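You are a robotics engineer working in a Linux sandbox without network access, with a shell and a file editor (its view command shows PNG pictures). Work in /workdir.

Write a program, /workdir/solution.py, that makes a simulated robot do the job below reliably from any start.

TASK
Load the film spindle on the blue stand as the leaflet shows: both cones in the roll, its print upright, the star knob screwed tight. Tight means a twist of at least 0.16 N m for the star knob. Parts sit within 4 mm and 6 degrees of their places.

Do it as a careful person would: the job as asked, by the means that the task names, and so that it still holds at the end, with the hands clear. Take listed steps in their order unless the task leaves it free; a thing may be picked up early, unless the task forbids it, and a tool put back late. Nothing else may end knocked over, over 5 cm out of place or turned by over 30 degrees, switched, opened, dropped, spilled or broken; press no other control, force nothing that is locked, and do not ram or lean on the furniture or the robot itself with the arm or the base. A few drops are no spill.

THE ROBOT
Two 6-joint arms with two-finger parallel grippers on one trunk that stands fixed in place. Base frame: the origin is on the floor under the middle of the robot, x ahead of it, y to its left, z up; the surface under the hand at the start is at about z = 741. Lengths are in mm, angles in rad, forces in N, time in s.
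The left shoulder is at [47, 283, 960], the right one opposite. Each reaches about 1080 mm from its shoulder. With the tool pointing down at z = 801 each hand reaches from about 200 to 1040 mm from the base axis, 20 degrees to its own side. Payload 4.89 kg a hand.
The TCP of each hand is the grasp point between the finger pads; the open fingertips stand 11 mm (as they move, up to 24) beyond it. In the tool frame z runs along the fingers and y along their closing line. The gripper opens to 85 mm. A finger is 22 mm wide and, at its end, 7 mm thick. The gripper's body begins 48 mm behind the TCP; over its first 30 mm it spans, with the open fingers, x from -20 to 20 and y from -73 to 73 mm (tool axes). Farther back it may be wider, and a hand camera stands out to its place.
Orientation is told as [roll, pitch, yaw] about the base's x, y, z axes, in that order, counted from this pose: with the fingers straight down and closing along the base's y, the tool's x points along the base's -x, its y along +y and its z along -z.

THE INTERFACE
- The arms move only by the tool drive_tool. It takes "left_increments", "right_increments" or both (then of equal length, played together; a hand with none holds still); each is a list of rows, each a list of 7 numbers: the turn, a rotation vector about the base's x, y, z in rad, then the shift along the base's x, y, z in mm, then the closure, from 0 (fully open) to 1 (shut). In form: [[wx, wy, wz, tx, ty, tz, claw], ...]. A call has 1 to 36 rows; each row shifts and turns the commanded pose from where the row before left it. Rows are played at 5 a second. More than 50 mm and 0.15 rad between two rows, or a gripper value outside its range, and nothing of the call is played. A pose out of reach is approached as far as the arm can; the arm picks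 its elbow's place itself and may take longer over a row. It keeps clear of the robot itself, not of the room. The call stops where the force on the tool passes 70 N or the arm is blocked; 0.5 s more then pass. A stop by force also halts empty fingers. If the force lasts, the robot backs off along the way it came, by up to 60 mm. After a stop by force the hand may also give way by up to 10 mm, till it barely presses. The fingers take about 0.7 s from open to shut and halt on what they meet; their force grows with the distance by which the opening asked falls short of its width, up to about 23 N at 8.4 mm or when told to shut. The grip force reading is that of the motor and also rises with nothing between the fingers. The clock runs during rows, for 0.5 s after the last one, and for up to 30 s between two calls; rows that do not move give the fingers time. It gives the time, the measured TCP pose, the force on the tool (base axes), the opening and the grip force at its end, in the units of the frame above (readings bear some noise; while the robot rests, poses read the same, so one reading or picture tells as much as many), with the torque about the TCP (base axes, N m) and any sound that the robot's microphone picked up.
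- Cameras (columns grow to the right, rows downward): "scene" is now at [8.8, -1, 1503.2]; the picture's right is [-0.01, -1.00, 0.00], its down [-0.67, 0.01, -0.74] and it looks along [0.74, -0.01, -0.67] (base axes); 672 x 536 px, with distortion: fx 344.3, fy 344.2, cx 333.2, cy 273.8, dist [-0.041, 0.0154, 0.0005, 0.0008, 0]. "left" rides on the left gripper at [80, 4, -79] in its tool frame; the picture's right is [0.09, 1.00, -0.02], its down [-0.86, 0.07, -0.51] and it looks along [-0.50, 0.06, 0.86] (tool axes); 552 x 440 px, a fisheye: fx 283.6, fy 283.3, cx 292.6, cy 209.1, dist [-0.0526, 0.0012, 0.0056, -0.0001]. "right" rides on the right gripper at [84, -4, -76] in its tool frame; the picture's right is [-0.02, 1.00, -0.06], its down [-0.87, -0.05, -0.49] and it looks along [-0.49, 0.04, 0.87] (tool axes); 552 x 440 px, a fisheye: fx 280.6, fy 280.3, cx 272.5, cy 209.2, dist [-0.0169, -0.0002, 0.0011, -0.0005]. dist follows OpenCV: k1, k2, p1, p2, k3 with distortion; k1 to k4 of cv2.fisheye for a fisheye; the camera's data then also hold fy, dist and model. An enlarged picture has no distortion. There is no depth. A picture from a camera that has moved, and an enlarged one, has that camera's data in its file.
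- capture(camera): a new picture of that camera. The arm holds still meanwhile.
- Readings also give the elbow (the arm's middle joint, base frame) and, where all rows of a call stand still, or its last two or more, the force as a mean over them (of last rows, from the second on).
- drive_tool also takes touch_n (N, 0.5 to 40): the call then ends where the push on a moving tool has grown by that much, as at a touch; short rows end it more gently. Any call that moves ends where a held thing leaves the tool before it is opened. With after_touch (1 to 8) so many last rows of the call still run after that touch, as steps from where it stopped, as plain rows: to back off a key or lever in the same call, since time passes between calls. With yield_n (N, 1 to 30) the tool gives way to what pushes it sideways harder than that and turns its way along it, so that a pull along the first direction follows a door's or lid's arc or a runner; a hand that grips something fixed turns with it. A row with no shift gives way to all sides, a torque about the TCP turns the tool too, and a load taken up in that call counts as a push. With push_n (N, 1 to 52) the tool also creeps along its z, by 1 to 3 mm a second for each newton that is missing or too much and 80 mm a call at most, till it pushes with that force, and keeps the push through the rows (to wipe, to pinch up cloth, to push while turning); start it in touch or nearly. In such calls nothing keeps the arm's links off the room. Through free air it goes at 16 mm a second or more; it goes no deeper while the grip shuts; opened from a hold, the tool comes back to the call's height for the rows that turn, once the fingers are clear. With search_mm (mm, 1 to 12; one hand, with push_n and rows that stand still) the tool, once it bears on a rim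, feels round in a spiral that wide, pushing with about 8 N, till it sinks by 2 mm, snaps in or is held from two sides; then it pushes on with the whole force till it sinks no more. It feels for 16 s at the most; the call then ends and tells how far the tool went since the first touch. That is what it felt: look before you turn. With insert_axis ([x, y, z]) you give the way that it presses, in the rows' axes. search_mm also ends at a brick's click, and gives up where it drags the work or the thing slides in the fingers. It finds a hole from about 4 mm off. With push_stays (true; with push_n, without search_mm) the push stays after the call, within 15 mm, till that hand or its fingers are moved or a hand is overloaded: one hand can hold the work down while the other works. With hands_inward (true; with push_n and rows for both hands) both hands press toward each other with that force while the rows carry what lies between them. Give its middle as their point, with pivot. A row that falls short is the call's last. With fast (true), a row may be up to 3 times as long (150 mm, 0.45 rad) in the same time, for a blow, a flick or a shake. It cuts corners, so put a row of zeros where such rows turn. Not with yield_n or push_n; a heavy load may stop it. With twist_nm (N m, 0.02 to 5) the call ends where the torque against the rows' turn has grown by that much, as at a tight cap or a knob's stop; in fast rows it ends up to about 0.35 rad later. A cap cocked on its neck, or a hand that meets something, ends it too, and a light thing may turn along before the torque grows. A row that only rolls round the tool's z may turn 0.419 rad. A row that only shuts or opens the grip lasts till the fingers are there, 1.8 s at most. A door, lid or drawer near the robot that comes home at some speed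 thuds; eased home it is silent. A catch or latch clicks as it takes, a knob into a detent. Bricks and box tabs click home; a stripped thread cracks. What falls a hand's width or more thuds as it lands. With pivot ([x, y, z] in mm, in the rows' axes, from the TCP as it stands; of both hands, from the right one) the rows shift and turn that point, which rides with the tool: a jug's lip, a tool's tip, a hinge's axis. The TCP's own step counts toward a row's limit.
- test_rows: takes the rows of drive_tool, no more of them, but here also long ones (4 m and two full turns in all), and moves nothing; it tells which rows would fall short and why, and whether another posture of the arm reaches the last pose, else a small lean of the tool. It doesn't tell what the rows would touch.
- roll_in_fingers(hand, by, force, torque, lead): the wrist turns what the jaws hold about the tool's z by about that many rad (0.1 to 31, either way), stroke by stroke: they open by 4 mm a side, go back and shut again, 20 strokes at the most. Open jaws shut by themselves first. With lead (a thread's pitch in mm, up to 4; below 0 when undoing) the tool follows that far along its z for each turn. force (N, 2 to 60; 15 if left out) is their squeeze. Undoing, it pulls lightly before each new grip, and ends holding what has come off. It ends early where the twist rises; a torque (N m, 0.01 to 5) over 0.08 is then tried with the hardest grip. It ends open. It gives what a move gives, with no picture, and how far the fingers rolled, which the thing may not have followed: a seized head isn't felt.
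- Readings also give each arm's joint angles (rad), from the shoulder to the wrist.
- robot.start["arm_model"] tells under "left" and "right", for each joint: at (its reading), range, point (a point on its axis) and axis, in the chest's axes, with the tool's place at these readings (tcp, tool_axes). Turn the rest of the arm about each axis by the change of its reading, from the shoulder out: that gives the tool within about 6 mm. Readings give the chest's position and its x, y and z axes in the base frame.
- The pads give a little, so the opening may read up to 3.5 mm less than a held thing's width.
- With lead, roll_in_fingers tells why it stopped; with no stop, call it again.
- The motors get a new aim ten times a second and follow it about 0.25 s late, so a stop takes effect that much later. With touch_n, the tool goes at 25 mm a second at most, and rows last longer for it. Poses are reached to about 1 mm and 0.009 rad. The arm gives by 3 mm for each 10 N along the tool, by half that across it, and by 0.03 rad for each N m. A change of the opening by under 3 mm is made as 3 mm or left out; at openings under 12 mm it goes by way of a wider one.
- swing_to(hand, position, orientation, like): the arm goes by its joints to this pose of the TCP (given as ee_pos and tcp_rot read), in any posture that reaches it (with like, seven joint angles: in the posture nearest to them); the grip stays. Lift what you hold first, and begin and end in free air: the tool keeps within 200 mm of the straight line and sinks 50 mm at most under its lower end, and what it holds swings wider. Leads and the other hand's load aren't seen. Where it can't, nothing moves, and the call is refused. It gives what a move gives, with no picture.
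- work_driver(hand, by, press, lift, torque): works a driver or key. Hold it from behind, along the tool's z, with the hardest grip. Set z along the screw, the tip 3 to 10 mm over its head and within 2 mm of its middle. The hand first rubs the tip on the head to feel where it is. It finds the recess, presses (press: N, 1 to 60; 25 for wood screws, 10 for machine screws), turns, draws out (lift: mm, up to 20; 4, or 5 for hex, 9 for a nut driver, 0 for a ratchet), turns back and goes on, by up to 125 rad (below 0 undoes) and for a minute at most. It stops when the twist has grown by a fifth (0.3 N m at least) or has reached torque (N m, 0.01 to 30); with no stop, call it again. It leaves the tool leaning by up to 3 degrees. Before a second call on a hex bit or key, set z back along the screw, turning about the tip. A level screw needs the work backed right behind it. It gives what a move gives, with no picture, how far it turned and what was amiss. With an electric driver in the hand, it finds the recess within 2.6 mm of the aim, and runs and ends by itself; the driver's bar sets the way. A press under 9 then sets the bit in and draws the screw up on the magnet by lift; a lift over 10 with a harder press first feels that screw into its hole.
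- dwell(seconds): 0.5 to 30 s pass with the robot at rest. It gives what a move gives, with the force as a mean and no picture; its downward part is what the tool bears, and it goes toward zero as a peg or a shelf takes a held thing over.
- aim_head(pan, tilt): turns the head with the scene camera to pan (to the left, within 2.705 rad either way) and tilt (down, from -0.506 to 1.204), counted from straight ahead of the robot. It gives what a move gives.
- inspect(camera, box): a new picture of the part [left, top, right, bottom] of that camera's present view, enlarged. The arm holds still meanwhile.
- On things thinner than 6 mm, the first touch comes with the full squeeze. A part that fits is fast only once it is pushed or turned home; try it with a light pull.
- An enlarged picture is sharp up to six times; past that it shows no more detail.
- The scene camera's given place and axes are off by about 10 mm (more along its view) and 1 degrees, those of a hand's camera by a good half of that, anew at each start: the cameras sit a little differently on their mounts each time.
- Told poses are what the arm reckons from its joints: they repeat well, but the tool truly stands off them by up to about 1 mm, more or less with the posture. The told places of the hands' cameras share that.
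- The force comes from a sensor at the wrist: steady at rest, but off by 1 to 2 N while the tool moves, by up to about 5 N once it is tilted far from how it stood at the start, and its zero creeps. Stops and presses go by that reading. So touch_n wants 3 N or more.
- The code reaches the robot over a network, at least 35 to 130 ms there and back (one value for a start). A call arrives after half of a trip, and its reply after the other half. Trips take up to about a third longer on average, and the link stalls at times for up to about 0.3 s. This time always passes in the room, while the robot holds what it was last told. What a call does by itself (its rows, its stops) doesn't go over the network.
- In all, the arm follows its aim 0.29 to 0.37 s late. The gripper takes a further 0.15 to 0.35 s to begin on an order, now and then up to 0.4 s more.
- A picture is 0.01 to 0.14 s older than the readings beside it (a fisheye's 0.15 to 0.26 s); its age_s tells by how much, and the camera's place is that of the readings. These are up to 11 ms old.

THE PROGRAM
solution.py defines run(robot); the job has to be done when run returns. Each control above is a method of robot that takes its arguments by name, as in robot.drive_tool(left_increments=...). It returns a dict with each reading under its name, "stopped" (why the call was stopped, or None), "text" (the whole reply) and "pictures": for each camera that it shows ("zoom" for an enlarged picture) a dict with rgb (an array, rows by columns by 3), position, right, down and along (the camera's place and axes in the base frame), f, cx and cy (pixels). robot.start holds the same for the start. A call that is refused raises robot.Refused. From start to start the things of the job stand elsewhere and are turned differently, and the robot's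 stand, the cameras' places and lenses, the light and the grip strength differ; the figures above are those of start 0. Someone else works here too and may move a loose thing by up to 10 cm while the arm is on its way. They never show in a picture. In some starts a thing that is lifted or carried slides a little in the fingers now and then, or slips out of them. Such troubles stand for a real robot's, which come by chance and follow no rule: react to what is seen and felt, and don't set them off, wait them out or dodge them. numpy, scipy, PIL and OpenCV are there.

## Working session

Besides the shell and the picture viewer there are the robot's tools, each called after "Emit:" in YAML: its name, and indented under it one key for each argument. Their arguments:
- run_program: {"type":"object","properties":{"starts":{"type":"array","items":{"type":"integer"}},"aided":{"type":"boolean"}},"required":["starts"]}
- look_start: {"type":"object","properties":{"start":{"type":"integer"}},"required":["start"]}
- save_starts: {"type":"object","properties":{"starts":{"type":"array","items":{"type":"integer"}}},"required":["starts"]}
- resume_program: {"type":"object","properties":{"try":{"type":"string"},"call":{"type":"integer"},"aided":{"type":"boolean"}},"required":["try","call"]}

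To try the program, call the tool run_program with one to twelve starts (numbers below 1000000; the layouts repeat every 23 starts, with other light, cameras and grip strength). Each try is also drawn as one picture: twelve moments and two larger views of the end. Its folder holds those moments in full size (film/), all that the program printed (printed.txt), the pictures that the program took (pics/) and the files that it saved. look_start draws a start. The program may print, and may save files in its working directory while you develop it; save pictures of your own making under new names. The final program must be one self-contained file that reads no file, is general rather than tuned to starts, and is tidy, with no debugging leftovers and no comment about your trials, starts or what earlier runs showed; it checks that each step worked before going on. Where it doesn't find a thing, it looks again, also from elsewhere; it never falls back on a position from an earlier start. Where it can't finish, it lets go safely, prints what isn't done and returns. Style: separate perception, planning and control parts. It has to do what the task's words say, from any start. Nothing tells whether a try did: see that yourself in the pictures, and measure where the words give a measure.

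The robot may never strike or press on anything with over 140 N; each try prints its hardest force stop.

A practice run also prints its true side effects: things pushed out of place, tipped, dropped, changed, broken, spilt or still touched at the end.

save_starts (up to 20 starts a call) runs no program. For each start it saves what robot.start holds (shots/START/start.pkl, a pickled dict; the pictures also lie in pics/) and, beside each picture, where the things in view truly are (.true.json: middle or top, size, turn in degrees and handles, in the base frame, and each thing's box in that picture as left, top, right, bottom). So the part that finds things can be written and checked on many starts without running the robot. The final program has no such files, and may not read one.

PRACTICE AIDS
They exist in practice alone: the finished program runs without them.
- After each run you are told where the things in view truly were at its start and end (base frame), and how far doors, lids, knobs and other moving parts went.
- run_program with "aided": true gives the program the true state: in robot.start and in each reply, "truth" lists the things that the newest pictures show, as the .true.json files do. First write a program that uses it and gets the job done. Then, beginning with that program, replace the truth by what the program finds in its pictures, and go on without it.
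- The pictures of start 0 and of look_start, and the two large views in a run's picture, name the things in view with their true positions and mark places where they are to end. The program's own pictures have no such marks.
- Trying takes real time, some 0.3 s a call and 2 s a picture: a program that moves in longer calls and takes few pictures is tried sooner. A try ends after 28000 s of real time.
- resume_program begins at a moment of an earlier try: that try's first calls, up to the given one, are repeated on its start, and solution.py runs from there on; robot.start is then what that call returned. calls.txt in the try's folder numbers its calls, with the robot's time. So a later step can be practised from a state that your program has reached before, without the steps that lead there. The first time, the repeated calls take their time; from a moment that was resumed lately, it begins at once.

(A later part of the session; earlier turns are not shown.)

```bash
cd /workdir && ls && wc -l src/*.py && cat build.sh && cat src/00* src/10_geometry.py 2>/dev/null
```

```text
__pycache__
bak
build.sh
dev
exp
my
pics
runs
shots
solution.py
src
start0
tools
  335 src/10_geometry.py
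  157 src/20_fit.py
  187 src/22_find.py
   88 src/23_stray.py
   21 src/24_calib.py
   42 src/26_bench.py
  305 src/30_plan.py
  197 src/40_control.py
  191 src/45_look.py
  258 src/50_job.py
 1781 total
#!/bin/bash
cd /workdir; cat src/*.py "$@" > solution.py; python3 -m py_compile solution.py && wc -l solution.py
"""Loads the film spindle on the blue stand in the leaflet's order.

Geometry    frames, and the shapes of the parts and of the hand
Perception  finds things by colour and measures them by fitting their edges
Planning    chooses arms, grasps and heights that are in reach and clear
Control     moves the arms, and runs and checks the steps of the job

Lengths are in mm, angles in rad, forces in N and torques in N m.
"""
from collections import namedtuple
from dataclasses import dataclass, replace
from functools import cached_property, lru_cache
from itertools import chain, product, takewhile

import cv2
import numpy as np
from scipy.optimize import least_squares
from scipy.spatial.transform import Rotation

# =============================================================================
# Geometry
# =============================================================================

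DEG = np.pi / 180
X, Y, UP = np.eye(3)
FINGERS_DOWN = np.diag([-1.0, 1.0, -1.0])
HAND_EYE = np.array([82.0, 0.0, -78.0])  # about where a hand's camera sits in the tool frame


def turn(vector):
    return Rotation.from_rotvec(vector).as_matrix()


def turn_between(start, end):
    return Rotation.from_matrix(end @ start.T).as_rotvec()


def norm(vectors):
    return np.linalg.norm(vectors, axis=-1)


def unit(vectors):
    return vectors / (norm(vectors)[..., None] + 1e-12)


def wrap(angle, period=2 * np.pi):
    return (angle + period / 2) % period - period / 2


def bearing(vector):
    return np.arctan2(vector[..., 1], vector[..., 0])


def ramp(value, zero, one):
    return np.clip((value - zero) / (one - zero), 0, 1)


def attitude(azimuth, lean=0.0):
    """The tool's axes with the fingers leaning from straight down toward azimuth."""
    return turn(UP * azimuth) @ turn(-Y * lean) @ FINGERS_DOWN


def slope(axis):
    """The angle of an axis from the upright."""
    return np.arccos(np.clip(axis[2], -1, 1))


def tipped(toward, angle):
    """The base's axes, tipped by angle toward that bearing."""
    return turn(turn(UP * toward) @ Y * angle)


class Pose:
    """A rigid frame: its axes (the columns of rot) and its origin."""

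    def __init__(self, rot=np.eye(3), pos=(0, 0, 0)):
        self.rot, self.pos = rot, np.array(pos, float)

    @staticmethod
    def of(shift_and_turn):
        return Pose(turn(shift_and_turn[3:6]), shift_and_turn[:3])

    def __matmul__(self, other):
        return Pose(self.rot @ other.rot, self.apply(other.pos))

    def inverse(self):
        return Pose(self.rot.T, -self.pos @ self.rot)

    def apply(self, points):
        return np.asarray(points) @ self.rot.T + self.pos

    def local(self, points):
        return (points - self.pos) @ self.rot

    def shifted(self, shift):
        return Pose(self.rot, self.pos + shift)

    def at_height(self, z):
        return Pose(self.rot, (*self.pos[:2], z))

    def turned(self, vector, about):
        rot = turn(vector)
        return Pose(rot @ self.rot, about + rot @ (self.pos - about))

    def toward(self, other, share):
        rot = turn(turn_between(self.rot, other.rot) * share) @ self.rot
        return Pose(rot, self.pos + (other.pos - self.pos) * share)


def circle(angle):
    return np.ones_like(angle)


def star(angle):
    return 1 + 0.115 * np.cos(6 * angle)


def square(corner):
    """The outline of a square of half side 1 with rounded corners."""
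    def outline(angle):
        off, flat = np.abs(wrap(angle, np.pi / 2)), 1 - corner
        middle = flat * (np.cos(off) + np.sin(off))
        arc = middle + np.sqrt(np.maximum(middle ** 2 - 2 * flat ** 2 + corner ** 2, 0))
        return np.where(np.tan(off) <= flat, 1 / np.cos(off), arc)
    return outline


SHARP_SQUARE = square(0.0)


class Layer(namedtuple("Layer", "z0 z1 r0 r1 outline", defaults=[circle])):
    """A slice of a shape between two heights, with its radius at each."""

    def rim(self, z, angle):
        z, angle = np.broadcast_arrays(z, angle)
        radius = np.interp(z, self[:2], self[2:4]) * self.outline(angle)
        return np.stack([radius * np.cos(angle), radius * np.sin(angle), z], -1)

    def outside(self, points):
        """How far points lie outside the layer's wall."""
        return norm(points[..., :2]) - norm(self.rim(points[..., 2], bearing(points))[..., :2])


class Shape:
    """Layers round the z axis, and a bore; period is the turn after which it looks the same."""

    def __init__(self, name, layers, bore=None, period=None, reversible=False):
        self.name, self.period, self.reversible = name, period, reversible
        self.layers = [Layer(*layer) for layer in layers]
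        self.bore = bore and Layer(*bore)
        self.height = self.layers[-1].z1
        self.radius = max(max(layer.r0, layer.r1) for layer in self.layers)

    @cached_property
    def inverted(self):
        """The same part the other way up."""
        if self.reversible:
            return self

        def invert(layer):
            return self.height - layer.z1, self.height - layer.z0, layer.r1, layer.r0, layer.outline

        other = Shape(self.name, map(invert, self.layers[::-1]), self.bore and invert(self.bore), self.period)
        other.inverted = self
        return other

    @cached_property
    def skin(self):
        """Points spread over the outer wall."""
        rings = [(layer, z) for layer in self.layers
                 for z in np.linspace(layer.z0, layer.z1, int((layer.z1 - layer.z0) / 15) + 2)]
        return np.vstack([layer.rim(z, np.linspace(z, z + 2 * np.pi, int(layer.r0 / 3) + 2, endpoint=False))
                          for layer, z in rings])

    def hides(self, points, eye, slack=0.3):
        rays, hidden = eye - points + 1e-9, np.zeros(len(points), bool)
        nearest = -np.sum(points[:, :2] * rays[:, :2], 1) / norm(rays[:, :2]) ** 2
        for layer in self.layers:
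            ends = (np.array([[layer.z0 + slack], [layer.z1 - slack]]) - points[:, 2]) / rays[:, 2]
            first, last = np.sort(ends, 0).clip(0, 1)
            probes = points + np.stack([first, nearest.clip(first, last), last])[..., None] * rays
            solid = (last > first) & (layer.outside(probes) < -slack).any(0)
            if self.bore:
                solid &= (self.bore.outside(probes) > slack).any(0)
            hidden |= solid
        return hidden

    def edges(self, eye):
        """Points on the edges that show from eye, and the edges' directions there."""
        points, ahead, rings = [], [], set()
        around = np.arange(0, 360, 1.0) * DEG
        for layer in self.layers + ([self.bore] if self.bore else []):
            for z, radius in ((layer.z0, layer.r0), (layer.z1, layer.r1)):
                if (z, radius) not in rings:
                    rings.add((z, radius))
                    angles = np.linspace(0, 2 * np.pi, int(18 * radius ** 0.5), endpoint=False) + 0.03
                    points.append(layer.rim(z, angles))
                    ahead.append(layer.rim(z, angles + 0.005))
            if layer is not self.bore and layer.z1 - layer.z0 > 4:
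                sides = wrap(bearing(layer.rim(layer.z0, around) - eye) - bearing(-eye))
                uprights = around[45::90] if layer.outline is SHARP_SQUARE else around[[sides.argmin(), sides.argmax()]]
                heights = np.linspace(layer.z0, layer.z1, int(3.5 * (layer.z1 - layer.z0) ** 0.5))[1:-1]
                points += [layer.rim(heights, angle) for angle in uprights]
                ahead += [layer.rim(heights + 0.1, angle) for angle in uprights]
        points, ahead = np.vstack(points), np.vstack(ahead)
        shown = ~self.hides(points, eye)
        return points[shown], unit(ahead - points)[shown]


STAND = Shape("stand", [(0, 9, 76, 76, square(0.16)), (9, 27, 23, 23)],
              bore=(9, 27, 6.6, 6.6, SHARP_SQUARE), period=90 * DEG)
HOLDER = Shape("holder", [(0, 25, 38, 38, square(0.16))], period=90 * DEG)
SPINDLE = Shape("spindle", [(0, 18, 5.7, 5.7, SHARP_SQUARE), (18, 23, 12.4, 12.4), (23, 187.5, 6.5, 6.5),
                            (187.5, 190, 6.5, 4.2), (190, 205.5, 4.2, 4.2), (205.5, 207, 4.2, 3.2)],
                period=90 * DEG)
PULLEY = Shape("brass pulley", [(0, 2, 25.5, 25.5), (2, 5.65, 25.5, 22), (5.65, 9.3, 22, 25.5),
                                (9.3, 11.3, 25.5, 25.5)], bore=(0, 11.3, 7.5, 7.5), reversible=True)
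PLATE = Shape("side plate", [(0, 11, 23.75, 23.75), (11, 20.5, 23.75, 32.75), (20.5, 23.7, 32.75, 32.75),
                             (23.7, 27.3, 64.5, 64.5), (27.3, 37, 19.75, 19.75)], bore=(0, 37, 7.5, 7.5))
ROLL = Shape("film roll", [(0, 124, 50, 50)], bore=(0, 124, 36.3, 36.3))
DISC = Shape("red disc", [(0, 7.6, 21, 21)], bore=(0, 7.6, 7.5, 7.5), reversible=True)
KNOB = Shape("star knob", [(0, 9.9, 9.35, 9.35), (9.9, 20.9, 19.45, 19.45, star)],
             bore=(0, 20.9, 5.05, 5.05), period=60 * DEG)
LEAFLET = Shape("leaflet", [(0, 300, 270, 205, SHARP_SQUARE)])


@dataclass(frozen=True, eq=False)
class Thing:
    """A shape at a place, at some scale; support is the share of its edges that were seen."""
    shape: Shape
    pose: Pose
    scale: float = 1.0
    support: float = 0.0

    def on_axis(self, height):
        return self.pose.apply(UP * height * self.scale)

    @property
    def axis(self):
        return self.pose.rot[:, 2]

    @cached_property
    def frame(self):
        """The base's axes at the thing's bottom, tipped the shortest way onto its axis."""
        return Pose(tipped(bearing(self.axis), slope(self.axis)), self.bottom)

    @property
    def yaw(self):
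        return bearing(self.pose.rot[:, 0] @ self.frame.rot)

    @property
    def middle(self):
        return self.on_axis(self.shape.height / 2)

    @property
    def bottom(self):
        return self.pose.pos

    @property
    def top(self):
        return self.on_axis(self.shape.height)

    @cached_property
    def inverted(self):
        """The same thing, reckoned from its other end."""
        return replace(self, shape=self.shape.inverted, pose=Pose(self.pose.rot @ turn(X * np.pi), self.top))

    def points(self):
        return self.pose.apply(self.shape.skin * self.scale)

    def shifted(self, shift):
        return replace(self, pose=self.pose.shifted(shift))

    def spun(self, angle):
        return replace(self, pose=self.pose @ Pose(turn(UP * angle)))

    def hides(self, points, eye):
        return self.shape.hides(self.pose.local(points) / self.scale, self.pose.local(eye) / self.scale)

    def distance(self, points, far=60.0):
        """The least distance of any of the points, up to far."""
        local = self.pose.local(points) / self.scale
        local = local[(norm(local[:, :2]) < 1.42 * self.shape.radius + far)
                      & (np.abs(local[:, 2] - self.shape.height / 2) < self.shape.height / 2 + far)]
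        for layer in self.shape.layers if len(local) else ():
            beyond = np.maximum(layer.z0 - local[:, 2], local[:, 2] - layer.z1)
            far = min(far, np.hypot(layer.outside(local).clip(0), beyond.clip(0)).min())
        return far

    def edges(self, eye):
        points, directions = self.shape.edges(self.pose.local(eye) / self.scale)
        return self.pose.apply(points * self.scale), directions @ self.pose.rot.T


def standing(shape, foot, scale, yaw=0.0):
    """The shape standing on the point foot."""
    return Thing(shape, Pose(turn(UP * yaw), foot), scale)


def fingertip_reach(opening):
    """How far the fingertips stand beyond the TCP: they swing on links."""
    return 24 - 57.15 + np.sqrt(57.15 ** 2 - ((opening - 12) / 2) ** 2)


class Hand(namedtuple("Hand", "pose opening")):
    """The gripper with its camera, as boxes in the tool frame."""

    def boxes(self):
        pad, tip = self.opening / 2, fingertip_reach(self.opening)
        finger = np.array([[(-11, pad, tip - 6), (11, pad + 7, tip)],
                           [(-11, pad, tip - 40), (11, pad + 14, tip - 6)],
                           [(-18, pad, -48), (18, pad + 32, tip - 40)],
                           [(-20, 0, -95), (20, max(pad + 32, 64), -45)]])
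        body = [[(-38, -38, -190), (38, 38, -90)],
                [(-55, -25, -120), (65, 25, -83)],
                [(65, -18, -115), (100, 18, -80)]]
        return np.sort(np.concatenate([finger, finger * (1, -1, 1), body]), axis=1)

    def points(self):
        return self.pose.apply(self.skin(round(self.opening)))

    @staticmethod
    @lru_cache(maxsize=None)
    def skin(opening):
        points = []
        for low, high in Hand(Pose(), opening).boxes():
            grid = np.array(list(product(*map(np.linspace, low, high, ((high - low) // 14 + 2).astype(int)))))
            points.append(grid[((grid == low) | (grid == high)).any(1)])
        return np.vstack(points)

    def hides(self, points, eye):
        points, eye = self.pose.local(points), self.pose.local(eye)
        boxes = self.boxes()[:8] + np.array([[-1.0], [1.0]]) * (2.0, -0.7, 2.0)
        ends = np.sort((boxes[:, :, None] - points) / (eye - points + 1e-9), axis=1)
        return (ends[:, 0].max(-1).clip(0, 1) < ends[:, 1].min(-1).clip(0, 1)).any(0)
```

```bash
cd /workdir && cat src/26_bench.py src/30_plan.py
```

```text
class Bench:
    """What is known of the table and the things on it."""

    def __init__(self):
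        self.z, self.scale = 741.0, 1.0
        self.table = self.leaflet = self.stand = None
        self.loose, self.stack = [], []

    def things(self):
        return [thing for thing in [self.leaflet, self.stand] + self.loose + self.stack if thing]

    def travel_height(self, hang=0.0):
        """The TCP's height at which the fingers, and what hangs so far under them, pass over the spindle."""
        return self.z + (STAND.bore.z0 + SPINDLE.height + hang) * self.scale + 46

    def ground(self, around=None, reach=0.0):
        """The free table top, or its part within reach of a point."""
        ground = Ground(self.table if around is None else around[:2] + reach * np.array(list(product((-1, 1), repeat=2))))
        ground.region &= ground.within(self.table)
        if self.leaflet:
            ground.region &= LEAFLET.layers[0].outside(self.leaflet.pose.local(ground.points(self.z))) > 0
        return ground

    def each(self, shape):
        """The loose things of that shape, either way up."""
        return [thing for thing in self.loose if thing.shape.name == shape.name]

    def due(self, shape):
        """How many things of that shape, either way up, there should be lying about."""
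        return (2 if shape.name == PLATE.name else 1) - sum(thing.shape.name == shape.name for thing in self.stack)

    def note(self, seen):
        """Takes in things just seen, clearest first; those not seen are kept where they last were."""
        for name, shape in {thing.shape.name: thing.shape for thing in seen}.items():
            new, old = [thing for thing in seen if thing.shape.name == name][:self.due(shape)], self.each(shape)
            old.sort(key=lambda thing: -min((norm(thing.middle - other.middle) for other in new), default=0))
            self.loose = [thing for thing in self.loose if thing not in old] + (new + old)[:self.due(shape)]

    def forget(self, *things):
        self.loose = [other for other in self.loose if other not in things]


# =============================================================================
# Planning
# =============================================================================

# With this lean the spindle passes by the hand while a part goes all the way down it.
FULL_LEAN = 42 * DEG
LEAST_CLEARANCE, AMPLE_CLEARANCE = 3, 30

# The leaflet's steps. seat is the height of the fitted part's underside over the table;
# leans are those with which a hand can fit it.
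Step = namedtuple("Step", "name shape seat leans")
ANY_LEAN = (0.0, 20 * DEG, FULL_LEAN)
STEPS = [
    Step("spindle", SPINDLE, 9, (FULL_LEAN,)),
    Step("brass pulley", PULLEY, 32, (FULL_LEAN,)),
    Step("lower plate", PLATE.inverted, 43.5, (FULL_LEAN,)),
    Step("film roll", ROLL, 57, (FULL_LEAN,)),
    Step("upper plate", PLATE, 157, ANY_LEAN),
    Step("red disc", DISC, 194, ANY_LEAN),
    Step("star knob", KNOB, 201.6, ANY_LEAN),
]

# How the fingers take a shape from its top: the width between the pads, the most lean, and the
# spots for the fingertips (aside from the axis, over the underside), best first.
Hold = namedtuple("Hold", "width most_lean spots")
HOLDS = {
    SPINDLE: Hold(13.3, 90 * DEG, [(0, 115), (0, 80), (0, 150)]),
    SPINDLE.inverted: Hold(13.3, 66 * DEG, [(0, 105), (0, 70), (0, 140)]),
    PULLEY: Hold(51, 90 * DEG, [(0, 1.5)]),
    PLATE: Hold(39.5, FULL_LEAN, [(0, 28.5)]),
    PLATE.inverted: Hold(47.5, FULL_LEAN, [(0, 26.5)]),
    ROLL: Hold(20, FULL_LEAN, [(41, 98), (-41, 98)]),
    ROLL.inverted: Hold(20, FULL_LEAN, [(41, 98), (-41, 98)]),
    DISC: Hold(42, 90 * DEG, [(0, 1.2)]),
    KNOB: Hold(41, 90 * DEG, [(0, 4)]),
    KNOB.inverted: Hold(41, 66 * DEG, [(0, 1.5)]),
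}


class Grip(namedtuple("Grip", "side thing lean azimuth spot", defaults=[0])):
    """A hand on a thing. Lean and azimuth count in the thing's frame, however it lies."""

    @property
    def width(self):
        return HOLDS[self.thing.shape].width * self.thing.scale

    @property
    def opening(self):
        return HOLDS[self.thing.shape].width + 22

    @property
    def pose(self):
        """The tool's pose. The fingertips pass the axis, but not the underside of a lying thing."""
        aside, tips = np.multiply(HOLDS[self.thing.shape].spots[self.spot], self.thing.scale)
        rot, corner = attitude(self.azimuth, self.lean), 11 * np.clip(self.lean / FULL_LEAN, -1, 1)
        lift = (11 - abs(corner)) * abs(np.sin(self.lean))
        tip = self.thing.frame @ Pose(rot, UP * (tips + lift) + rot[:, 1] * aside)
        deeper = 6 * ramp(abs(self.lean), 66 * DEG, 90 * DEG)
        sunk = -min(tip.rot[2] @ (side - corner, 0, deeper) for side in (-11, 11)) - (self.width / 2 - 0.5)
        return tip.shifted(UP * max(sunk, 0) - tip.rot @ (corner, 0, fingertip_reach(self.width) - deeper))

    @property
    def above(self):
        """The pose from which the fingers go over the thing."""
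        return self.pose.shifted(30 * (UP + self.thing.axis * (1, 1, 0)))

    @property
    def stand_off(self):
        """The pose from which the hand's camera has a last look at the thing."""
        back = self.thing.frame.rot @ turn(UP * self.azimuth) @ X * -30 * np.clip(self.lean / FULL_LEAN, -1, 1)
        return self.pose.shifted(back + 45 * self.thing.axis * min(np.cos(self.lean) / np.cos(FULL_LEAN), 1)
                                 + 20 * UP * np.sin(slope(self.thing.axis)))


Transfer = namedtuple("Transfer", "cost take put")
Posture = namedtuple("Posture", "bend roll links")
Stroke = namedtuple("Stroke", "lean start end")


def seated(step, stand):
    """The step's part as it should stand once fitted."""
    return standing(step.shape, stand.on_axis(step.seat), stand.scale, stand.yaw)


def cheapest(transfers):
    return min((each for each in transfers if np.isfinite(each.cost)), key=lambda each: each.cost, default=None)


class ArmModel:
    """Where an arm reaches with its elbow up, and where its forearm and wrist then are."""
    LINK_RADIUS = 45

    def __init__(self, model, chest):
        points, axes = np.array(model["point"]), np.array(model["axis"])
        self.base, self.ranges = points[0] + chest, np.array(model["range"])
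        self.upper, self.fore = (norm(np.cross(points[b] - points[a], axes[1])) for a, b in ((1, 3), (3, 4)))
        self.aside = (points[5] - points[0]) @ axes[1]
        self.wrist = norm(np.cross(points[6] - points[5], axes[6]))
        self.tool = (model["tcp"] - points[5]) @ np.array(model["tool_axes"])[2]

    def heading(self, point):
        out = (point - self.base)[:2]
        return bearing(out) - np.arcsin(np.clip(self.aside / norm(out), -1, 1))

    def posture(self, pose):
        """The elbow's bend, the wrist's roll and points along the links; None out of reach."""
        along = pose.rot[:, 2]
        wrist = pose.pos - self.tool * along
        forward, left, _ = turn(UP * self.heading(wrist)).T
        link = unit(np.cross(along, left))
        knee = wrist - self.wrist * link
        out, up = (knee - self.base) @ forward, (knee - self.base) @ UP
        bend = np.arccos(np.clip((out ** 2 + up ** 2 - self.upper ** 2 - self.fore ** 2)
                                 / (2 * self.upper * self.fore), -1, 1))
        shoulder = np.arctan2(out, up) - np.arctan2(self.fore * np.sin(bend), self.upper + self.fore * np.cos(bend))
        roll = np.arctan2(np.cross(link, pose.rot[:, 0]) @ along, -link @ pose.rot[:, 0])
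        angles = np.array([shoulder, bend, shoulder + bend + np.arctan2(link @ UP, link @ forward), roll])
        low, high = self.ranges[[1, 3, 4, 6]].T
        if bend < 0.28 or abs(along @ left) > 0.85 or np.any((angles < low + 0.1) | (angles > high - 0.1)):
            return None
        elbow = self.base + self.upper * (np.sin(shoulder) * forward + np.cos(shoulder) * UP)
        spans = [(elbow, knee - self.aside * left), (knee - 1.15 * self.aside * left, knee),
                 (knee - 25 * link, wrist), (wrist - 25 * along, wrist + 70 * along)]
        return Posture(bend, roll, np.vstack([np.linspace(*span, int(norm(span[1] - span[0]) / 30)) for span in spans]))

    def within_reach(self, pose):
        """The pose, drawn toward the shoulder as far as the arm needs."""
        outward = turn(UP * self.heading(pose.pos)) @ X
        return next(filter(self.posture, (pose.shifted(-outward * draw) for draw in range(0, 130, 10))), pose)


class Planner:
    """Rates poses and ways of the arms against the things on the bench."""

    def __init__(self, start, bench):
        self.bench = bench
        self.arms = {side: ArmModel(model, start["chest position"]) for side, model in start["arm_model"].items()}

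    # ---- poses and ways

    def clearance(self, side, poses, opening, spared=()):
        """The least room round hand and forearm at these poses; -1 if one is out of reach or meets the table."""
        postures = [self.arms[side].posture(pose) for pose in poses]
        hand = np.vstack([Hand(pose, opening).points() for pose in poses])
        if not all(postures) or hand[:, 2].min() < self.bench.z + 1:
            return -1
        links = np.vstack([posture.links for posture in postures])
        room = links[:, 2].min() - ArmModel.LINK_RADIUS - self.bench.z
        for thing in self.bench.things():
            if thing not in spared:
                room = min(room, thing.distance(hand), thing.distance(links, 100) - ArmModel.LINK_RADIUS)
        return room

    def ascent(self, side, pose, hang=0.0):
        """Poses on the way up to the travelling height; the way bends in where the reach ends."""
        rise = max(self.bench.travel_height(hang) - pose.pos[2], 0)
        poses = [pose.shifted(UP * lift) for lift in (4, 25, 70, 150) if lift < rise] + [pose.shifted(UP * rise)]
        return poses[:2] + [self.arms[side].within_reach(higher) for higher in poses[2:]]

    @staticmethod
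    def corners(ascent):
        return [pose for pose, above in zip(ascent, ascent[1:]) if norm((above.pos - pose.pos)[:2]) > 1] + ascent[-1:]

    def cost(self, side, pose, opening, spared=(), hang=0.0, plumb=False, by_way_of=()):
        """How awkward it is to come down to a pose; with plumb, the way has to be straight."""
        low = self.arms[side].posture(pose)
        if not low:
            return np.inf
        poses = self.ascent(side, pose, hang)
        room, drawn = self.clearance(side, [*poses, *by_way_of], opening, spared), norm((poses[-1].pos - pose.pos)[:2])
        if room < LEAST_CLEARANCE or (plumb and drawn):
            return np.inf
        stretch = ramp(self.arms[side].posture(poses[-1]).bend, 0.8, 0.2)
        return (6 * ramp(room, AMPLE_CLEARANCE, 0) ** 2 + 2 * stretch ** 2 + drawn / 40 + 0.3 * low.roll ** 2
                + 2 * (abs(low.roll) > 100 * DEG) + 0.2 * self.arms[side].heading(pose.pos) ** 2)

    def route(self, side, start, end, opening, held=None):
        """The corners of a way between two poses: direct if that is amply clear, else over all things."""
        arm = self.arms[side]
        rolls = [posture.roll for posture in map(arm.posture, (start, end)) if posture]
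        spin = rolls[-1] - rolls[0] if rolls else 0.0
        between = [start.toward(end, share) for share in np.linspace(0, 1, 9)]
        if not held and abs(spin) < 2 and self.clearance(side, between, opening) > 45:
            return [end]
        roll = Pose(turn(-UP * spin / 2))
        halfway = (start @ roll).toward(end @ roll.inverse(), 0.5).rot
        hang = max(-(held.points() @ rot[2]).min() for rot in (start.rot, halfway, end.rot)) - 24 if held else 0.0
        up, down = (self.corners(self.ascent(side, pose, max(hang, 0))) for pose in (start, end))
        crossing = Pose(halfway, (up[-1].pos + down[-1].pos) / 2)
        needed = abs(spin) >= 2 or not arm.posture(crossing)
        return [*up, *([arm.within_reach(crossing)] if needed else []), *down[::-1], end]

    def viewpoint(self, side, target, azimuth, lean, distance):
        """A clear pose, as near to that asked as may be, from which the hand's camera sees target; or None."""
        screens = [thing for thing in self.bench.things() if thing.shape.height > 30 and thing.distance(target[None]) > 5]
        options = []
        for farther, swing, tip in product((0, 50, 110), (0, 20, -20, 45, -45), (0, 15, 30)):
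            rot, sight = attitude(azimuth + swing * DEG, lean + tip * DEG), turn(-Y * 14 * DEG) @ UP
            eye = target - (distance + farther) * rot @ sight
            screened = any(thing.hides(target[None], eye)[0] for thing in screens)
            options.append((farther / 60 + abs(swing) / 25 + tip / 12 + 3 * screened, Pose(rot, eye - rot @ HAND_EYE)))
        for _, pose in sorted(options, key=lambda option: option[0]):
            if self.cost(side, pose, 85) < 2.5:
                return pose
        return None

    # ---- carrying things

    def grip_cost(self, grip, spared, fitting=False):
        pose, hang = grip.pose, HOLDS[grip.thing.shape].spots[grip.spot][1]
        way_in = [] if fitting else [grip.stand_off, grip.stand_off.shifted(50 * UP)]
        return (self.cost(grip.side, pose, grip.opening, spared, hang, fitting, way_in)
                + 0.5 * slope(-pose.rot[:, 2]) + 3 * abs(pose.rot[2, 1]))

    @staticmethod
    def azimuths(thing):
        return np.arange(0, 360, 15) * DEG + (bearing(thing.axis) if slope(thing.axis) > 5 * DEG else 0)

    def grips(self, thing, shapes, leans, spots):
        """The ways to take a loose thing by an end from which it has one of the shapes, with their costs."""
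        grips = [Grip(side, end, lean, azimuth, spot)
                 for end in (thing, thing.inverted) if end.shape in shapes and end.axis[2] > -0.6
                 for lean in leans if abs(lean) <= HOLDS[end.shape].most_lean
                 for spot in range(min(spots, len(HOLDS[end.shape].spots)))
                 for side, azimuth in product(self.arms, self.azimuths(end))]
        costs = {grip: self.grip_cost(grip, [thing]) + 0.5 * grip.spot * (grip.width < 15) for grip in grips}
        return {grip: cost for grip, cost in costs.items() if np.isfinite(cost)}

    def transfer(self, thing, grips, goal, fitting):
        """The best way to bring the thing, with one of the grips, to lie as goal; or None."""
        spared = [thing] + ([self.bench.stand, *self.bench.stack] if fitting else [])

        @lru_cache(maxsize=None)
        def rated(put):
            return self.grip_cost(put, spared, fitting), put.pose.rot

        options = []
        for take, cost in grips.items():
            end, rot = goal if goal.shape is take.thing.shape else goal.inverted, take.pose.rot
            azimuths = self.azimuths(end)
            if fitting and goal.shape is SPINDLE:
                azimuths = wrap(take.azimuth + goal.yaw - take.thing.yaw + np.arange(4) * SPINDLE.period).round(3)
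            for azimuth in azimuths:
                put = take._replace(thing=end, azimuth=azimuth)
                goal_cost, goal_rot = rated(put)
                options.append(Transfer(cost + goal_cost + 0.25 * (3 - np.sum(rot * goal_rot)), take, put))
        return cheapest(options)

    def fitting(self, step, thing):
        """The transfer that takes the thing straight to its place on the stand, or None."""
        grips = self.grips(thing, [step.shape], step.leans, spots=2)
        return self.transfer(thing, grips, seated(step, self.bench.stand), fitting=True)

    def detour(self, step, thing, grips=None):
        """A transfer that sets the thing down where, and as, it can be taken for its step; or None."""
        leans = np.array([0, 20, -20, 42, -42, 66, 90, -90]) * DEG
        grips, options = grips or self.grips(thing, HOLDS, leans, spots=3), []
        for place in self.resting_places(step.shape, thing) if grips else ():
            there = self.transfer(thing, grips, place, fitting=False)
            onward = there and self.fitting(step, place)
            if onward:
                options.append(there._replace(cost=there.cost + onward.cost + slope(place.axis)))
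            if len(options) == 6:
                break
        return cheapest(options)

    def free_spots(self, spared, count=3):
        """Roomy places on the table that the arms reach well."""
        bench, ground = self.bench, self.bench.ground()
        inland = cv2.distanceTransform(np.pad(np.uint8(ground.region), 1), cv2.DIST_L2, 5)[1:-1, 1:-1] * ground.CELL
        spots, room = ground.points(bench.z)[::15, ::15].reshape(-1, 3), inland[::15, ::15].ravel()
        for thing in [bench.stand] + bench.loose:
            if thing is not spared:
                room = np.minimum(room, norm((spots - thing.middle)[:, :2]) - 1.2 * thing.shape.radius)
        merit = room.clip(0, 180) - 0.3 * norm(spots[:, :2] - (720, 0)) - 0.5 * (spots[:, 0] - 800).clip(0)
        for _ in range(count):
            spot = spots[merit.argmax()]
            merit[norm(spots - spot) < 150] = -np.inf
            yield spot

    def resting_places(self, shape, spared):
        """The shape on free spots, upright or on its side. Flat parts on their side lean to settle upright."""
        spots, side = list(self.free_spots(spared)), (75 if shape.radius > shape.height / 2 else 90) * DEG
        attitudes = [tipped(toward * DEG, side) for toward in (120, -120, 90, -90, 150, -150, 45, -45, 0)]
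        for rot, spot in product(attitudes if shape is SPINDLE else [np.eye(3)] + attitudes, spots):
            place = Thing(shape, Pose(rot), self.bench.scale)
            place = place.shifted(spot - (*place.middle[:2], place.points()[:, 2].min()))
            if all(thing.distance(place.points()) > 20 for thing in self.bench.things() if thing is not spared):
                yield place

    def stroke(self, side, knob, leans=(0.0, 10 * DEG, 20 * DEG, 30 * DEG, FULL_LEAN)):
        """The least lean with which a hand can turn the knob a good way, and the azimuths from and to."""
        heading, sweep = self.arms[side].heading(knob.bottom), np.arange(0, 131, 10) * DEG

        def is_clear(grip):
            return self.clearance(side, [grip.pose, grip.pose.shifted(15 * UP)], grip.opening) > LEAST_CLEARANCE

        def farthest(lean, sense):
            grips = takewhile(is_clear, (Grip(side, knob, lean, heading + sense * angle) for angle in sweep))
            return [heading, *(grip.azimuth for grip in grips)][-1]

        strokes = [Stroke(lean, farthest(lean, 1), farthest(lean, -1)) for lean in leans]
        return max(strokes, key=lambda stroke: min(stroke.start - stroke.end, 115 * DEG))
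```

```bash
cd /workdir && cat src/40_control.py src/45_look.py
```

```text
# =============================================================================
# Control
# =============================================================================

class Trouble(Exception):
    """A step did not go as planned."""


class Link:
    """The robot's controls, with the newest readings kept."""

    def __init__(self, robot):
        self.robot, self.readings = robot, dict(robot.start)

    def call(self, control, **arguments):
        try:
            reply = getattr(self.robot, control)(**arguments)
        except self.robot.Refused as refusal:
            raise Trouble(f"the robot refused {control}: {refusal}") from refusal
        self.readings.update(reply)
        return reply


class Camera:
    """One of the robot's cameras, on the head or on an arm."""

    def __init__(self, link, name, arm=None):
        self.link, self.name, self.arm, self.error = link, name, arm, Pose()
        self.keep(link.readings["pictures"][name])

    def carrier(self):
        return self.arm.pose if self.arm else Pose()

    def keep(self, picture):
        self.lens, self.mount = picture, self.carrier().inverse() @ View(picture).told

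    def capture(self):
        self.keep(self.link.call("capture", camera=self.name)["pictures"][self.name])
        return View(self.lens, self.error)

    def zoom(self, points, margin=0.0):
        """An enlarged view of the points and what lies within margin of them."""
        whole = View(self.lens)
        whole.camera = self.carrier() @ self.mount @ self.error
        around = margin * unit(np.array(list(product((-1.0, 0.0, 1.0), repeat=3))))
        pixels = whole.project((np.reshape(points, (-1, 1, 3)) + around).reshape(-1, 3))
        low = np.clip(pixels.min(0), 0, whole.size - 40)
        high = np.clip(pixels.max(0), low + 40, whole.size)
        reply = self.link.call("inspect", camera=self.name, box=[int(edge) for edge in (*low, *high)])
        return View(reply["pictures"]["zoom"], self.error, [self.arm.hand] if self.arm else [])


class Arm:
    """An arm with its gripper and camera. All moves aim at absolute poses."""

    def __init__(self, link, side):
        self.link, self.side, self.closure = link, side, 0.0
        self.camera = Camera(link, side, self)
        self.held = None  # the thing in the fingers, placed in the tool frame

    def reading(self, name):
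        return np.array(self.link.readings[f"{self.side}_{name}"], float)

    @property
    def pose(self):
        return Pose(Rotation.from_euler("xyz", self.reading("tcp_rot")).as_matrix() @ FINGERS_DOWN, self.reading("ee_pos"))

    @property
    def azimuth(self):
        return bearing(np.cross(self.pose.rot[:, 1], UP))

    @property
    def hand(self):
        return Hand(self.pose, float(self.reading("grip_width")))

    @property
    def load(self):
        return replace(self.held, pose=self.pose @ self.held.pose)

    def hold(self, thing):
        self.held = replace(thing, pose=self.pose.inverse() @ thing.pose)

    def play(self, rows, **guards):
        """Plays rows of turn and shift; gives why they were stopped, or None."""
        for first in range(0, len(rows), 36):
            chunk = [[*map(float, row), self.closure] for row in rows[first:first + 36]]
            stopped = self.link.call("drive_tool", **{f"{self.side}_increments": chunk}, **guards)["stopped"]
            if self.held and (self.hand.opening < 5 or "left the tool" in (stopped or "")):
                name, self.held = self.held.shape.name, None
                raise Trouble(f"the {name} slipped out of the fingers")
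            if stopped:
                return stopped
        return None

    def rows(self, targets, stride, eased):
        rows, start = [], self.pose
        for target in targets:
            change = np.concatenate([turn_between(start.rot, target.rot), target.pos - start.pos])
            count = int(np.ceil(max(norm(change[:3]) / 0.14, norm(change[3:]) / stride)))
            shares = np.array([0.3, 0.7] + [1.0] * (count - 2) + [0.7, 0.3] if eased and count > 1 else [1.0] * count)
            rows += [change * share / shares.sum() for share in shares]
            start = target
        return rows

    def move(self, *targets, stride=45):
        """Goes through free air by way of the targets and comes to rest at the last."""
        for way in (targets, targets[-1:]):
            stopped = self.play(self.rows(way, stride, True) + [np.zeros(6)] * 2)
            if stopped or not 4 < norm(self.pose.pos - way[-1].pos) < 60:
                break
        if stopped or norm(self.pose.pos - targets[-1].pos) > 8:
            raise Trouble(f"the {self.side} arm did not get where it should ({stopped or 'it fell short'})")

    def trim(self, error):
        """Takes out a small level error; the arm goes by whole millimetres."""
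        shift = np.round(error) * (1, 1, 0)
        if shift.any():
            self.move(self.pose.shifted(shift))

    def swivel(self, pivot, angle, pitch=0.0, **guards):
        """Turns the tool about the upright through pivot, along a thread of that pitch; tells whether it was stopped."""
        angles = np.linspace(0, angle, int(abs(angle) / 0.139) + 2)[1:]
        arc = [self.pose.turned(UP * each, pivot).shifted(UP * pitch * each / (2 * np.pi)) for each in angles]
        return self.play(self.rows(arc, 45, False) + [np.zeros(6)] * 2, **guards) is not None

    def stir(self, pivot, reach):
        """Rubs what is held about on the spot, twisting it a little, so that it finds a hole."""
        start = self.pose
        way = [start.turned(UP * 3 * DEG * np.sin(1.7 * angle), pivot).shifted(radius * turn(UP * angle) @ X)
               for angle, radius in np.linspace((0, reach / 2), (4 * np.pi, reach), 13)]
        self.play(self.rows(way + [start], 1.5, False) + [np.zeros(6)])

    def torque(self, pivot):
        """The torque on the tool about the upright through pivot, as a mean of some readings."""
        torques = []
        for _ in range(3):
            self.link.call("dwell", seconds=0.5)
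            torques.append(self.reading("ft_torque") + np.cross(self.pose.pos - pivot, self.reading("ft_force")) / 1000)
        return np.mean(torques, 0)[2]

    def feel(self, target, force, stride=5):
        """Goes toward target till it meets that force; tells whether it did."""
        return self.play(self.rows([target], stride, False) + [np.zeros(6)], touch_n=force) is not None

    def open(self, opening):
        self.held, self.closure = None, float(np.clip(1 - opening / 85, 0, 1))
        self.play([np.zeros(6)] * 2)

    def shut(self):
        self.closure = 1.0
        self.play([np.zeros(6)] * 3)


class Body:
    """The head and both arms, moved about by the planner's routes."""

    def __init__(self, robot, bench):
        self.link, self.bench, self.planner = Link(robot), bench, Planner(robot.start, bench)
        self.arms = {side: Arm(self.link, side) for side in ("left", "right")}
        self.head = Camera(self.link, "scene")

    def arms_toward(self, point):
        """The arms, the one whose shoulder is nearer to the point first."""
        return sorted(self.arms.values(), key=lambda arm: norm(self.planner.arms[arm.side].base - point))

    def travel(self, arm, pose):
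        self.park(but=arm)
        self.go(arm, pose)

    def go(self, arm, pose):
        arm.move(*self.planner.route(arm.side, arm.pose, pose, arm.hand.opening, arm.held))

    def park(self, but=None):
        """Takes the arms to their sides, out of each other's way and of the head's view."""
        for arm in self.arms.values():
            rest = Pose(attitude(0), (470, 500 if arm.side == "left" else -500, self.bench.travel_height(80)))
            if arm is not but and norm(arm.pose.pos - rest.pos) > 40:
                self.go(arm, rest)

    def face(self, arm, target, azimuth, lean, distance):
        """Brings the hand's camera to bear on target, at these angles in degrees; tells whether it could."""
        heading = self.planner.arms[arm.side].heading(target)
        pose = self.planner.viewpoint(arm.side, target, heading + azimuth * DEG, lean * DEG, distance)
        if pose:
            self.travel(arm, pose)
        return pose is not None

    def let_go(self, arm):
        """Opens the fingers and draws the hand away and up, clear of what they held."""
        slant = arm.load.axis * (1, 1, 0) if arm.held else np.zeros(3)
        arm.open(min(arm.hand.opening + 16, 85))
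        if norm(slant) > 0.3:
            arm.move(arm.pose.shifted(40 * (slant + UP)), stride=10)
        arm.move(*self.planner.corners(self.planner.ascent(arm.side, arm.pose)), stride=35)
        arm.open(85)


class Lookout:
    """Takes the pictures that the job needs, and keeps the bench up to date with them."""
    # Azimuth, lean and distance of the views by which a hand's camera is calibrated on the stand.
    CALIBRATION_VIEWS = [(0, 0, 340), (-75, 0, 215), (0, 42, 200), (75, 0, 215), (0, -15, 230)]

    def __init__(self, body, bench):
        self.body, self.bench = body, bench
        self.stands = {}  # the stand as each arm measures it

    # ---- getting ready

    def prepare(self):
        """Finds the things, and puts all three cameras right by the stand."""
        bench, head = self.bench, self.body.head
        views, rough = self.overlook(), bench.stand
        for arm in self.body.arms.values():
            self.calibrate_hand(arm)
        camera, stand = views[0].told, bench.stand
        head.error = Pose(pos=camera.local(stand.middle) - camera.local(rough.middle) * stand.scale / rough.scale)
        bench.table = find_table(View(head.lens, head.error), bench.z)
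        bench.leaflet = find_leaflet([View(view.picture, head.error) for view in views], bench.table, bench.z)

    def table_views(self):
        """Two enlarged views from the head that cover the work top."""
        self.body.park()
        (near, right), (far, left) = self.bench.table.min(0), self.bench.table.max(0)
        middle, z = (left + right) / 2, self.bench.z
        return [self.body.head.zoom([(near, edge, z), (near, inner, z), (far, middle, z)], 10)
                for edge, inner in ((left, middle - 50), (right, middle + 50))]

    def overlook(self):
        """Finds the table, the leaflet, the stand and the loose things from the head."""
        bench, body = self.bench, self.body
        body.park()
        for pan in (0.0, 0.3, -0.3):
            body.link.call("aim_head", pan=pan, tilt=0.76)
            body.link.call("dwell", seconds=0.5)
            bench.table = find_table(body.head.capture(), bench.z)
            if bench.table is not None:
                views = self.table_views()
                bench.leaflet = find_leaflet(views, bench.table, bench.z)
                seen = find_things(views, bench.ground(), bench.z, bench.scale)
                bench.note([thing for thing in seen if thing.shape is not STAND])
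                bench.stand = next((thing for thing in seen if thing.shape is STAND), None)
                if bench.stand:
                    return views
        raise Trouble("the blue stand is nowhere to be seen")

    def calibrate_hand(self, arm):
        bench, stand, sightings = self.bench, self.bench.stand, []
        for angles_and_distance in self.CALIBRATION_VIEWS:
            if not self.body.face(arm, stand.middle, *angles_and_distance):
                continue
            views, ground = [arm.camera.zoom(stand.middle, 110 if sightings else 150)], bench.ground(stand.bottom, 250)
            for rough in find_things(views, ground, stand.bottom[2], stand.scale, [STAND], bench.loose)[:1]:
                guess = standing(STAND, rough.bottom, rough.scale, stand.yaw + wrap(rough.yaw - stand.yaw, STAND.period))
                sightings.append((views[0], measure(views, guess, 2, 3, DEG, blockers=bench.loose)))
                arm.camera.error, stand = calibrate(sightings, stand)
        if len(sightings) < 3:
            raise Trouble(f"the {arm.side} hand's camera could not measure the stand")
        self.stands[arm.side] = bench.stand = stand
        bench.z, bench.scale = stand.bottom[2], stand.scale

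    # ---- finding a loose part

    def take_in(self, views, ground, shapes):
        """Notes the standing things of these shapes, either way up, that the views show; gives them."""
        bench, eye = self.bench, views[0].camera.pos
        names = {HOLDER.name if shape is SPINDLE else shape.name for shape in shapes}
        seen = find_things(views, ground, bench.z, bench.scale, [each for each in LOOKS if each.name in names], bench.stack)
        seen = [thing for thing in seen if not any(part.hides(thing.middle[None], eye)[0] for part in bench.stack[1:])]
        bench.note(seen)
        return [thing for thing in seen if thing in bench.loose]

    def locate(self, shape, trusting):
        """A loose part of that shape, and whether a hand has examined it; trusting lets the head's word do."""
        bench, views = self.bench, self.table_views()
        self.take_in(views, bench.ground(), [HOLDER] + [step.shape for step in STEPS[len(bench.stack):]])
        part = min(bench.each(shape), key=lambda thing: (thing.shape is not shape, thing.support), default=None)
        if trusting and part and part.shape is shape:
            return part, False
        likely = part and (part.shape is shape or len(bench.each(shape)) == bench.due(shape))
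        for spot in chain([part.middle] if likely else [], self.search(shape, views)):
            thing = self.examine(shape, spot)
            if thing:
                return thing, True
        raise Trouble(f"the {shape.name} is nowhere to be seen")

    def search(self, shape, head_views):
        """Places where a part of that shape may lie: first as the head sees it, then as the hands do."""
        bench, body = self.bench, self.body

        def spots(views, ground):
            found = [spot for view in views for spot in stray_spots(view, ground, bench.z, bench.things(), shape)]
            return [spot for _, spot in sorted(found, key=lambda each: -each[0])[:len(views) + 1]]

        yield from spots(head_views, bench.ground())
        behind = [thing.middle + 110 * unit(thing.middle * (1, 1, 0)) for thing in bench.each(ROLL) + [bench.stand]]
        for x, y in [place[:2] for place in behind] + list(product((950, 650), (-130, 130, -400, 400))):
            place = np.array([x, y, bench.z + 10])
            arm = next((arm for arm in body.arms_toward(place) if body.face(arm, place, 0, 5, 400)), None)
            if arm:
                yield from spots([arm.camera.zoom(place, 230)], bench.ground(place, 330))

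    def examine(self, shape, spot):
        """Looks at a spot from several sides; notes and gives the part that lies there, if any."""
        bench, body, views, thing = self.bench, self.body, [], None
        guess = standing(shape, spot - UP * shape.height / 2, bench.scale)
        size = np.hypot(shape.radius, shape.height / 2)
        stale = [other for other in bench.each(shape) if norm(other.middle - spot) < size]
        for arm, azimuth in product(body.arms_toward(spot), (50, -50, 0)):
            if body.face(arm, spot, azimuth, 30, 300):
                views.append(arm.camera.zoom(spot, 1.3 * size + 45))
                if len(views) > 1:
                    known = [other for other in bench.things() if other not in stale]
                    thing = find_stray(views, bench.ground(spot, 350), bench.z, known, guess)
                    if len(views) > 2 or not 0.2 < thing.support < 0.55:
                        break
        bench.forget(*stale)
        if not thing or thing.support < 0.4:
            return None
        bench.note([thing])
        return thing

    def confirm(self, arm, thing):
        """Looks from well above whether the thing still stands where the head saw it."""
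        if not self.body.face(arm, thing.bottom, 0, 15, 400):
            return thing
        self.bench.forget(thing)
        views = [arm.camera.zoom([thing.bottom, thing.top], 130)]
        for seen in self.take_in(views, self.bench.ground(thing.bottom, 220), [thing.shape]):
            if seen.shape is thing.shape and norm(seen.bottom - thing.bottom) < 25:
                return seen
        raise Trouble(f"the {thing.shape.name} is no longer where it was")

    # ---- measuring from close by

    def measure_loose(self, arm, thing):
        """The thing as the hand sees it just before gripping; a spindle in its holder goes by that."""
        level, upright = self.stands[arm.side].bottom[2], slope(thing.axis) < 5 * DEG
        holders = [holder for holder in self.bench.each(HOLDER) if thing.shape is SPINDLE and upright]
        guess = holders[0] if holders else thing
        view = arm.camera.zoom([guess.bottom, guess.top], guess.shape.radius + 20)
        if upright and abs(guess.bottom[2] - level) < 3:
            guess = standing(guess.shape, (*guess.bottom[:2], level), self.bench.scale, guess.yaw)
            seen = measure([view], guess, 2, 0.5, 0.3 * DEG, scale=0.005)
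        else:
            seen = measure([view], guess, 1, 1, DEG)
        if seen.support < min(0.4, 0.6 * thing.support):
            raise Trouble(f"the {thing.shape.name} is no longer where it was")
        return fit_spindle(view, seen) if holders else seen

    def measure_load(self, arm):
        """Measures how the part, held upright, lies in the fingers; gives the view."""
        load = arm.load
        ends = [load.on_axis(20), load.on_axis(-25)] if load.shape in (SPINDLE, KNOB) else [load.bottom, load.top]
        view = arm.camera.zoom(ends, load.shape.radius + 14)
        ahead = unit(np.cross(arm.pose.rot[:, 1], load.axis))
        pads = (arm.pose.pos - load.bottom) @ load.axis - 15
        frame = Pose(np.column_stack([ahead, np.cross(load.axis, ahead), load.axis]), load.bottom + load.axis * pads)
        swing, spin = (1.5 if pads > 50 else 4) * DEG, 3 * DEG if load.shape.period else 0
        near, wide = (EdgeFit([view], load, frame, [2 * doubt, 1, 2 * doubt, DEG, swing * doubt, spin, 0]).solve()
                      for doubt in (1, 3))
        best = wide if wide.support > near.support + 0.05 else near
        if best.support > 0.3:
            arm.hold(read_foot(view, best) if load.shape is SPINDLE else best)
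        return view

    def measure_axis(self, arm, view):
        """Where the socket or the spindle's tip is, from the view of the held part where that shows it."""
        stand = self.stands[arm.side]
        guide = {SPINDLE: stand, KNOB: seated(STEPS[-2], stand)}.get(arm.held.shape)
        if guide:
            seen = measure([view], guide, 1.5, 1, 0.3 * DEG, 0.5 * DEG, blockers=[arm.load] + self.bench.stack[:1])
            if seen.support > 0.4:
                return seen.top[:2]
        return stand.top[:2]

    def measure_fitted(self, arm, step):
        """The step's part on the spindle, which may lean, as the hand's camera now sees it; or None."""
        stand = self.stands[arm.side]
        seat = seated(step, stand)
        ends = [seat.bottom, seat.on_axis(60) if step.shape is SPINDLE else seat.top + 8 * UP]
        views, blockers = [arm.camera.zoom(ends, step.shape.radius + 20)], [stand] + self.bench.stack
        spread = [0.8, 0.8, 2.5, 2 * DEG, 2 * DEG, 6 * DEG if step.shape is KNOB else 0, 0]
        guesses = [seat.spun(spin * DEG).shifted(UP * lift)
                   for spin, lift in product((0, 15, 30, 45) if step.shape is KNOB else (0,), (0, 7))]
        best = clearest(EdgeFit(views, guess, Pose(pos=stand.top), spread, blockers).solve() for guess in guesses)
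        return best if best.support > 0.4 else None
```

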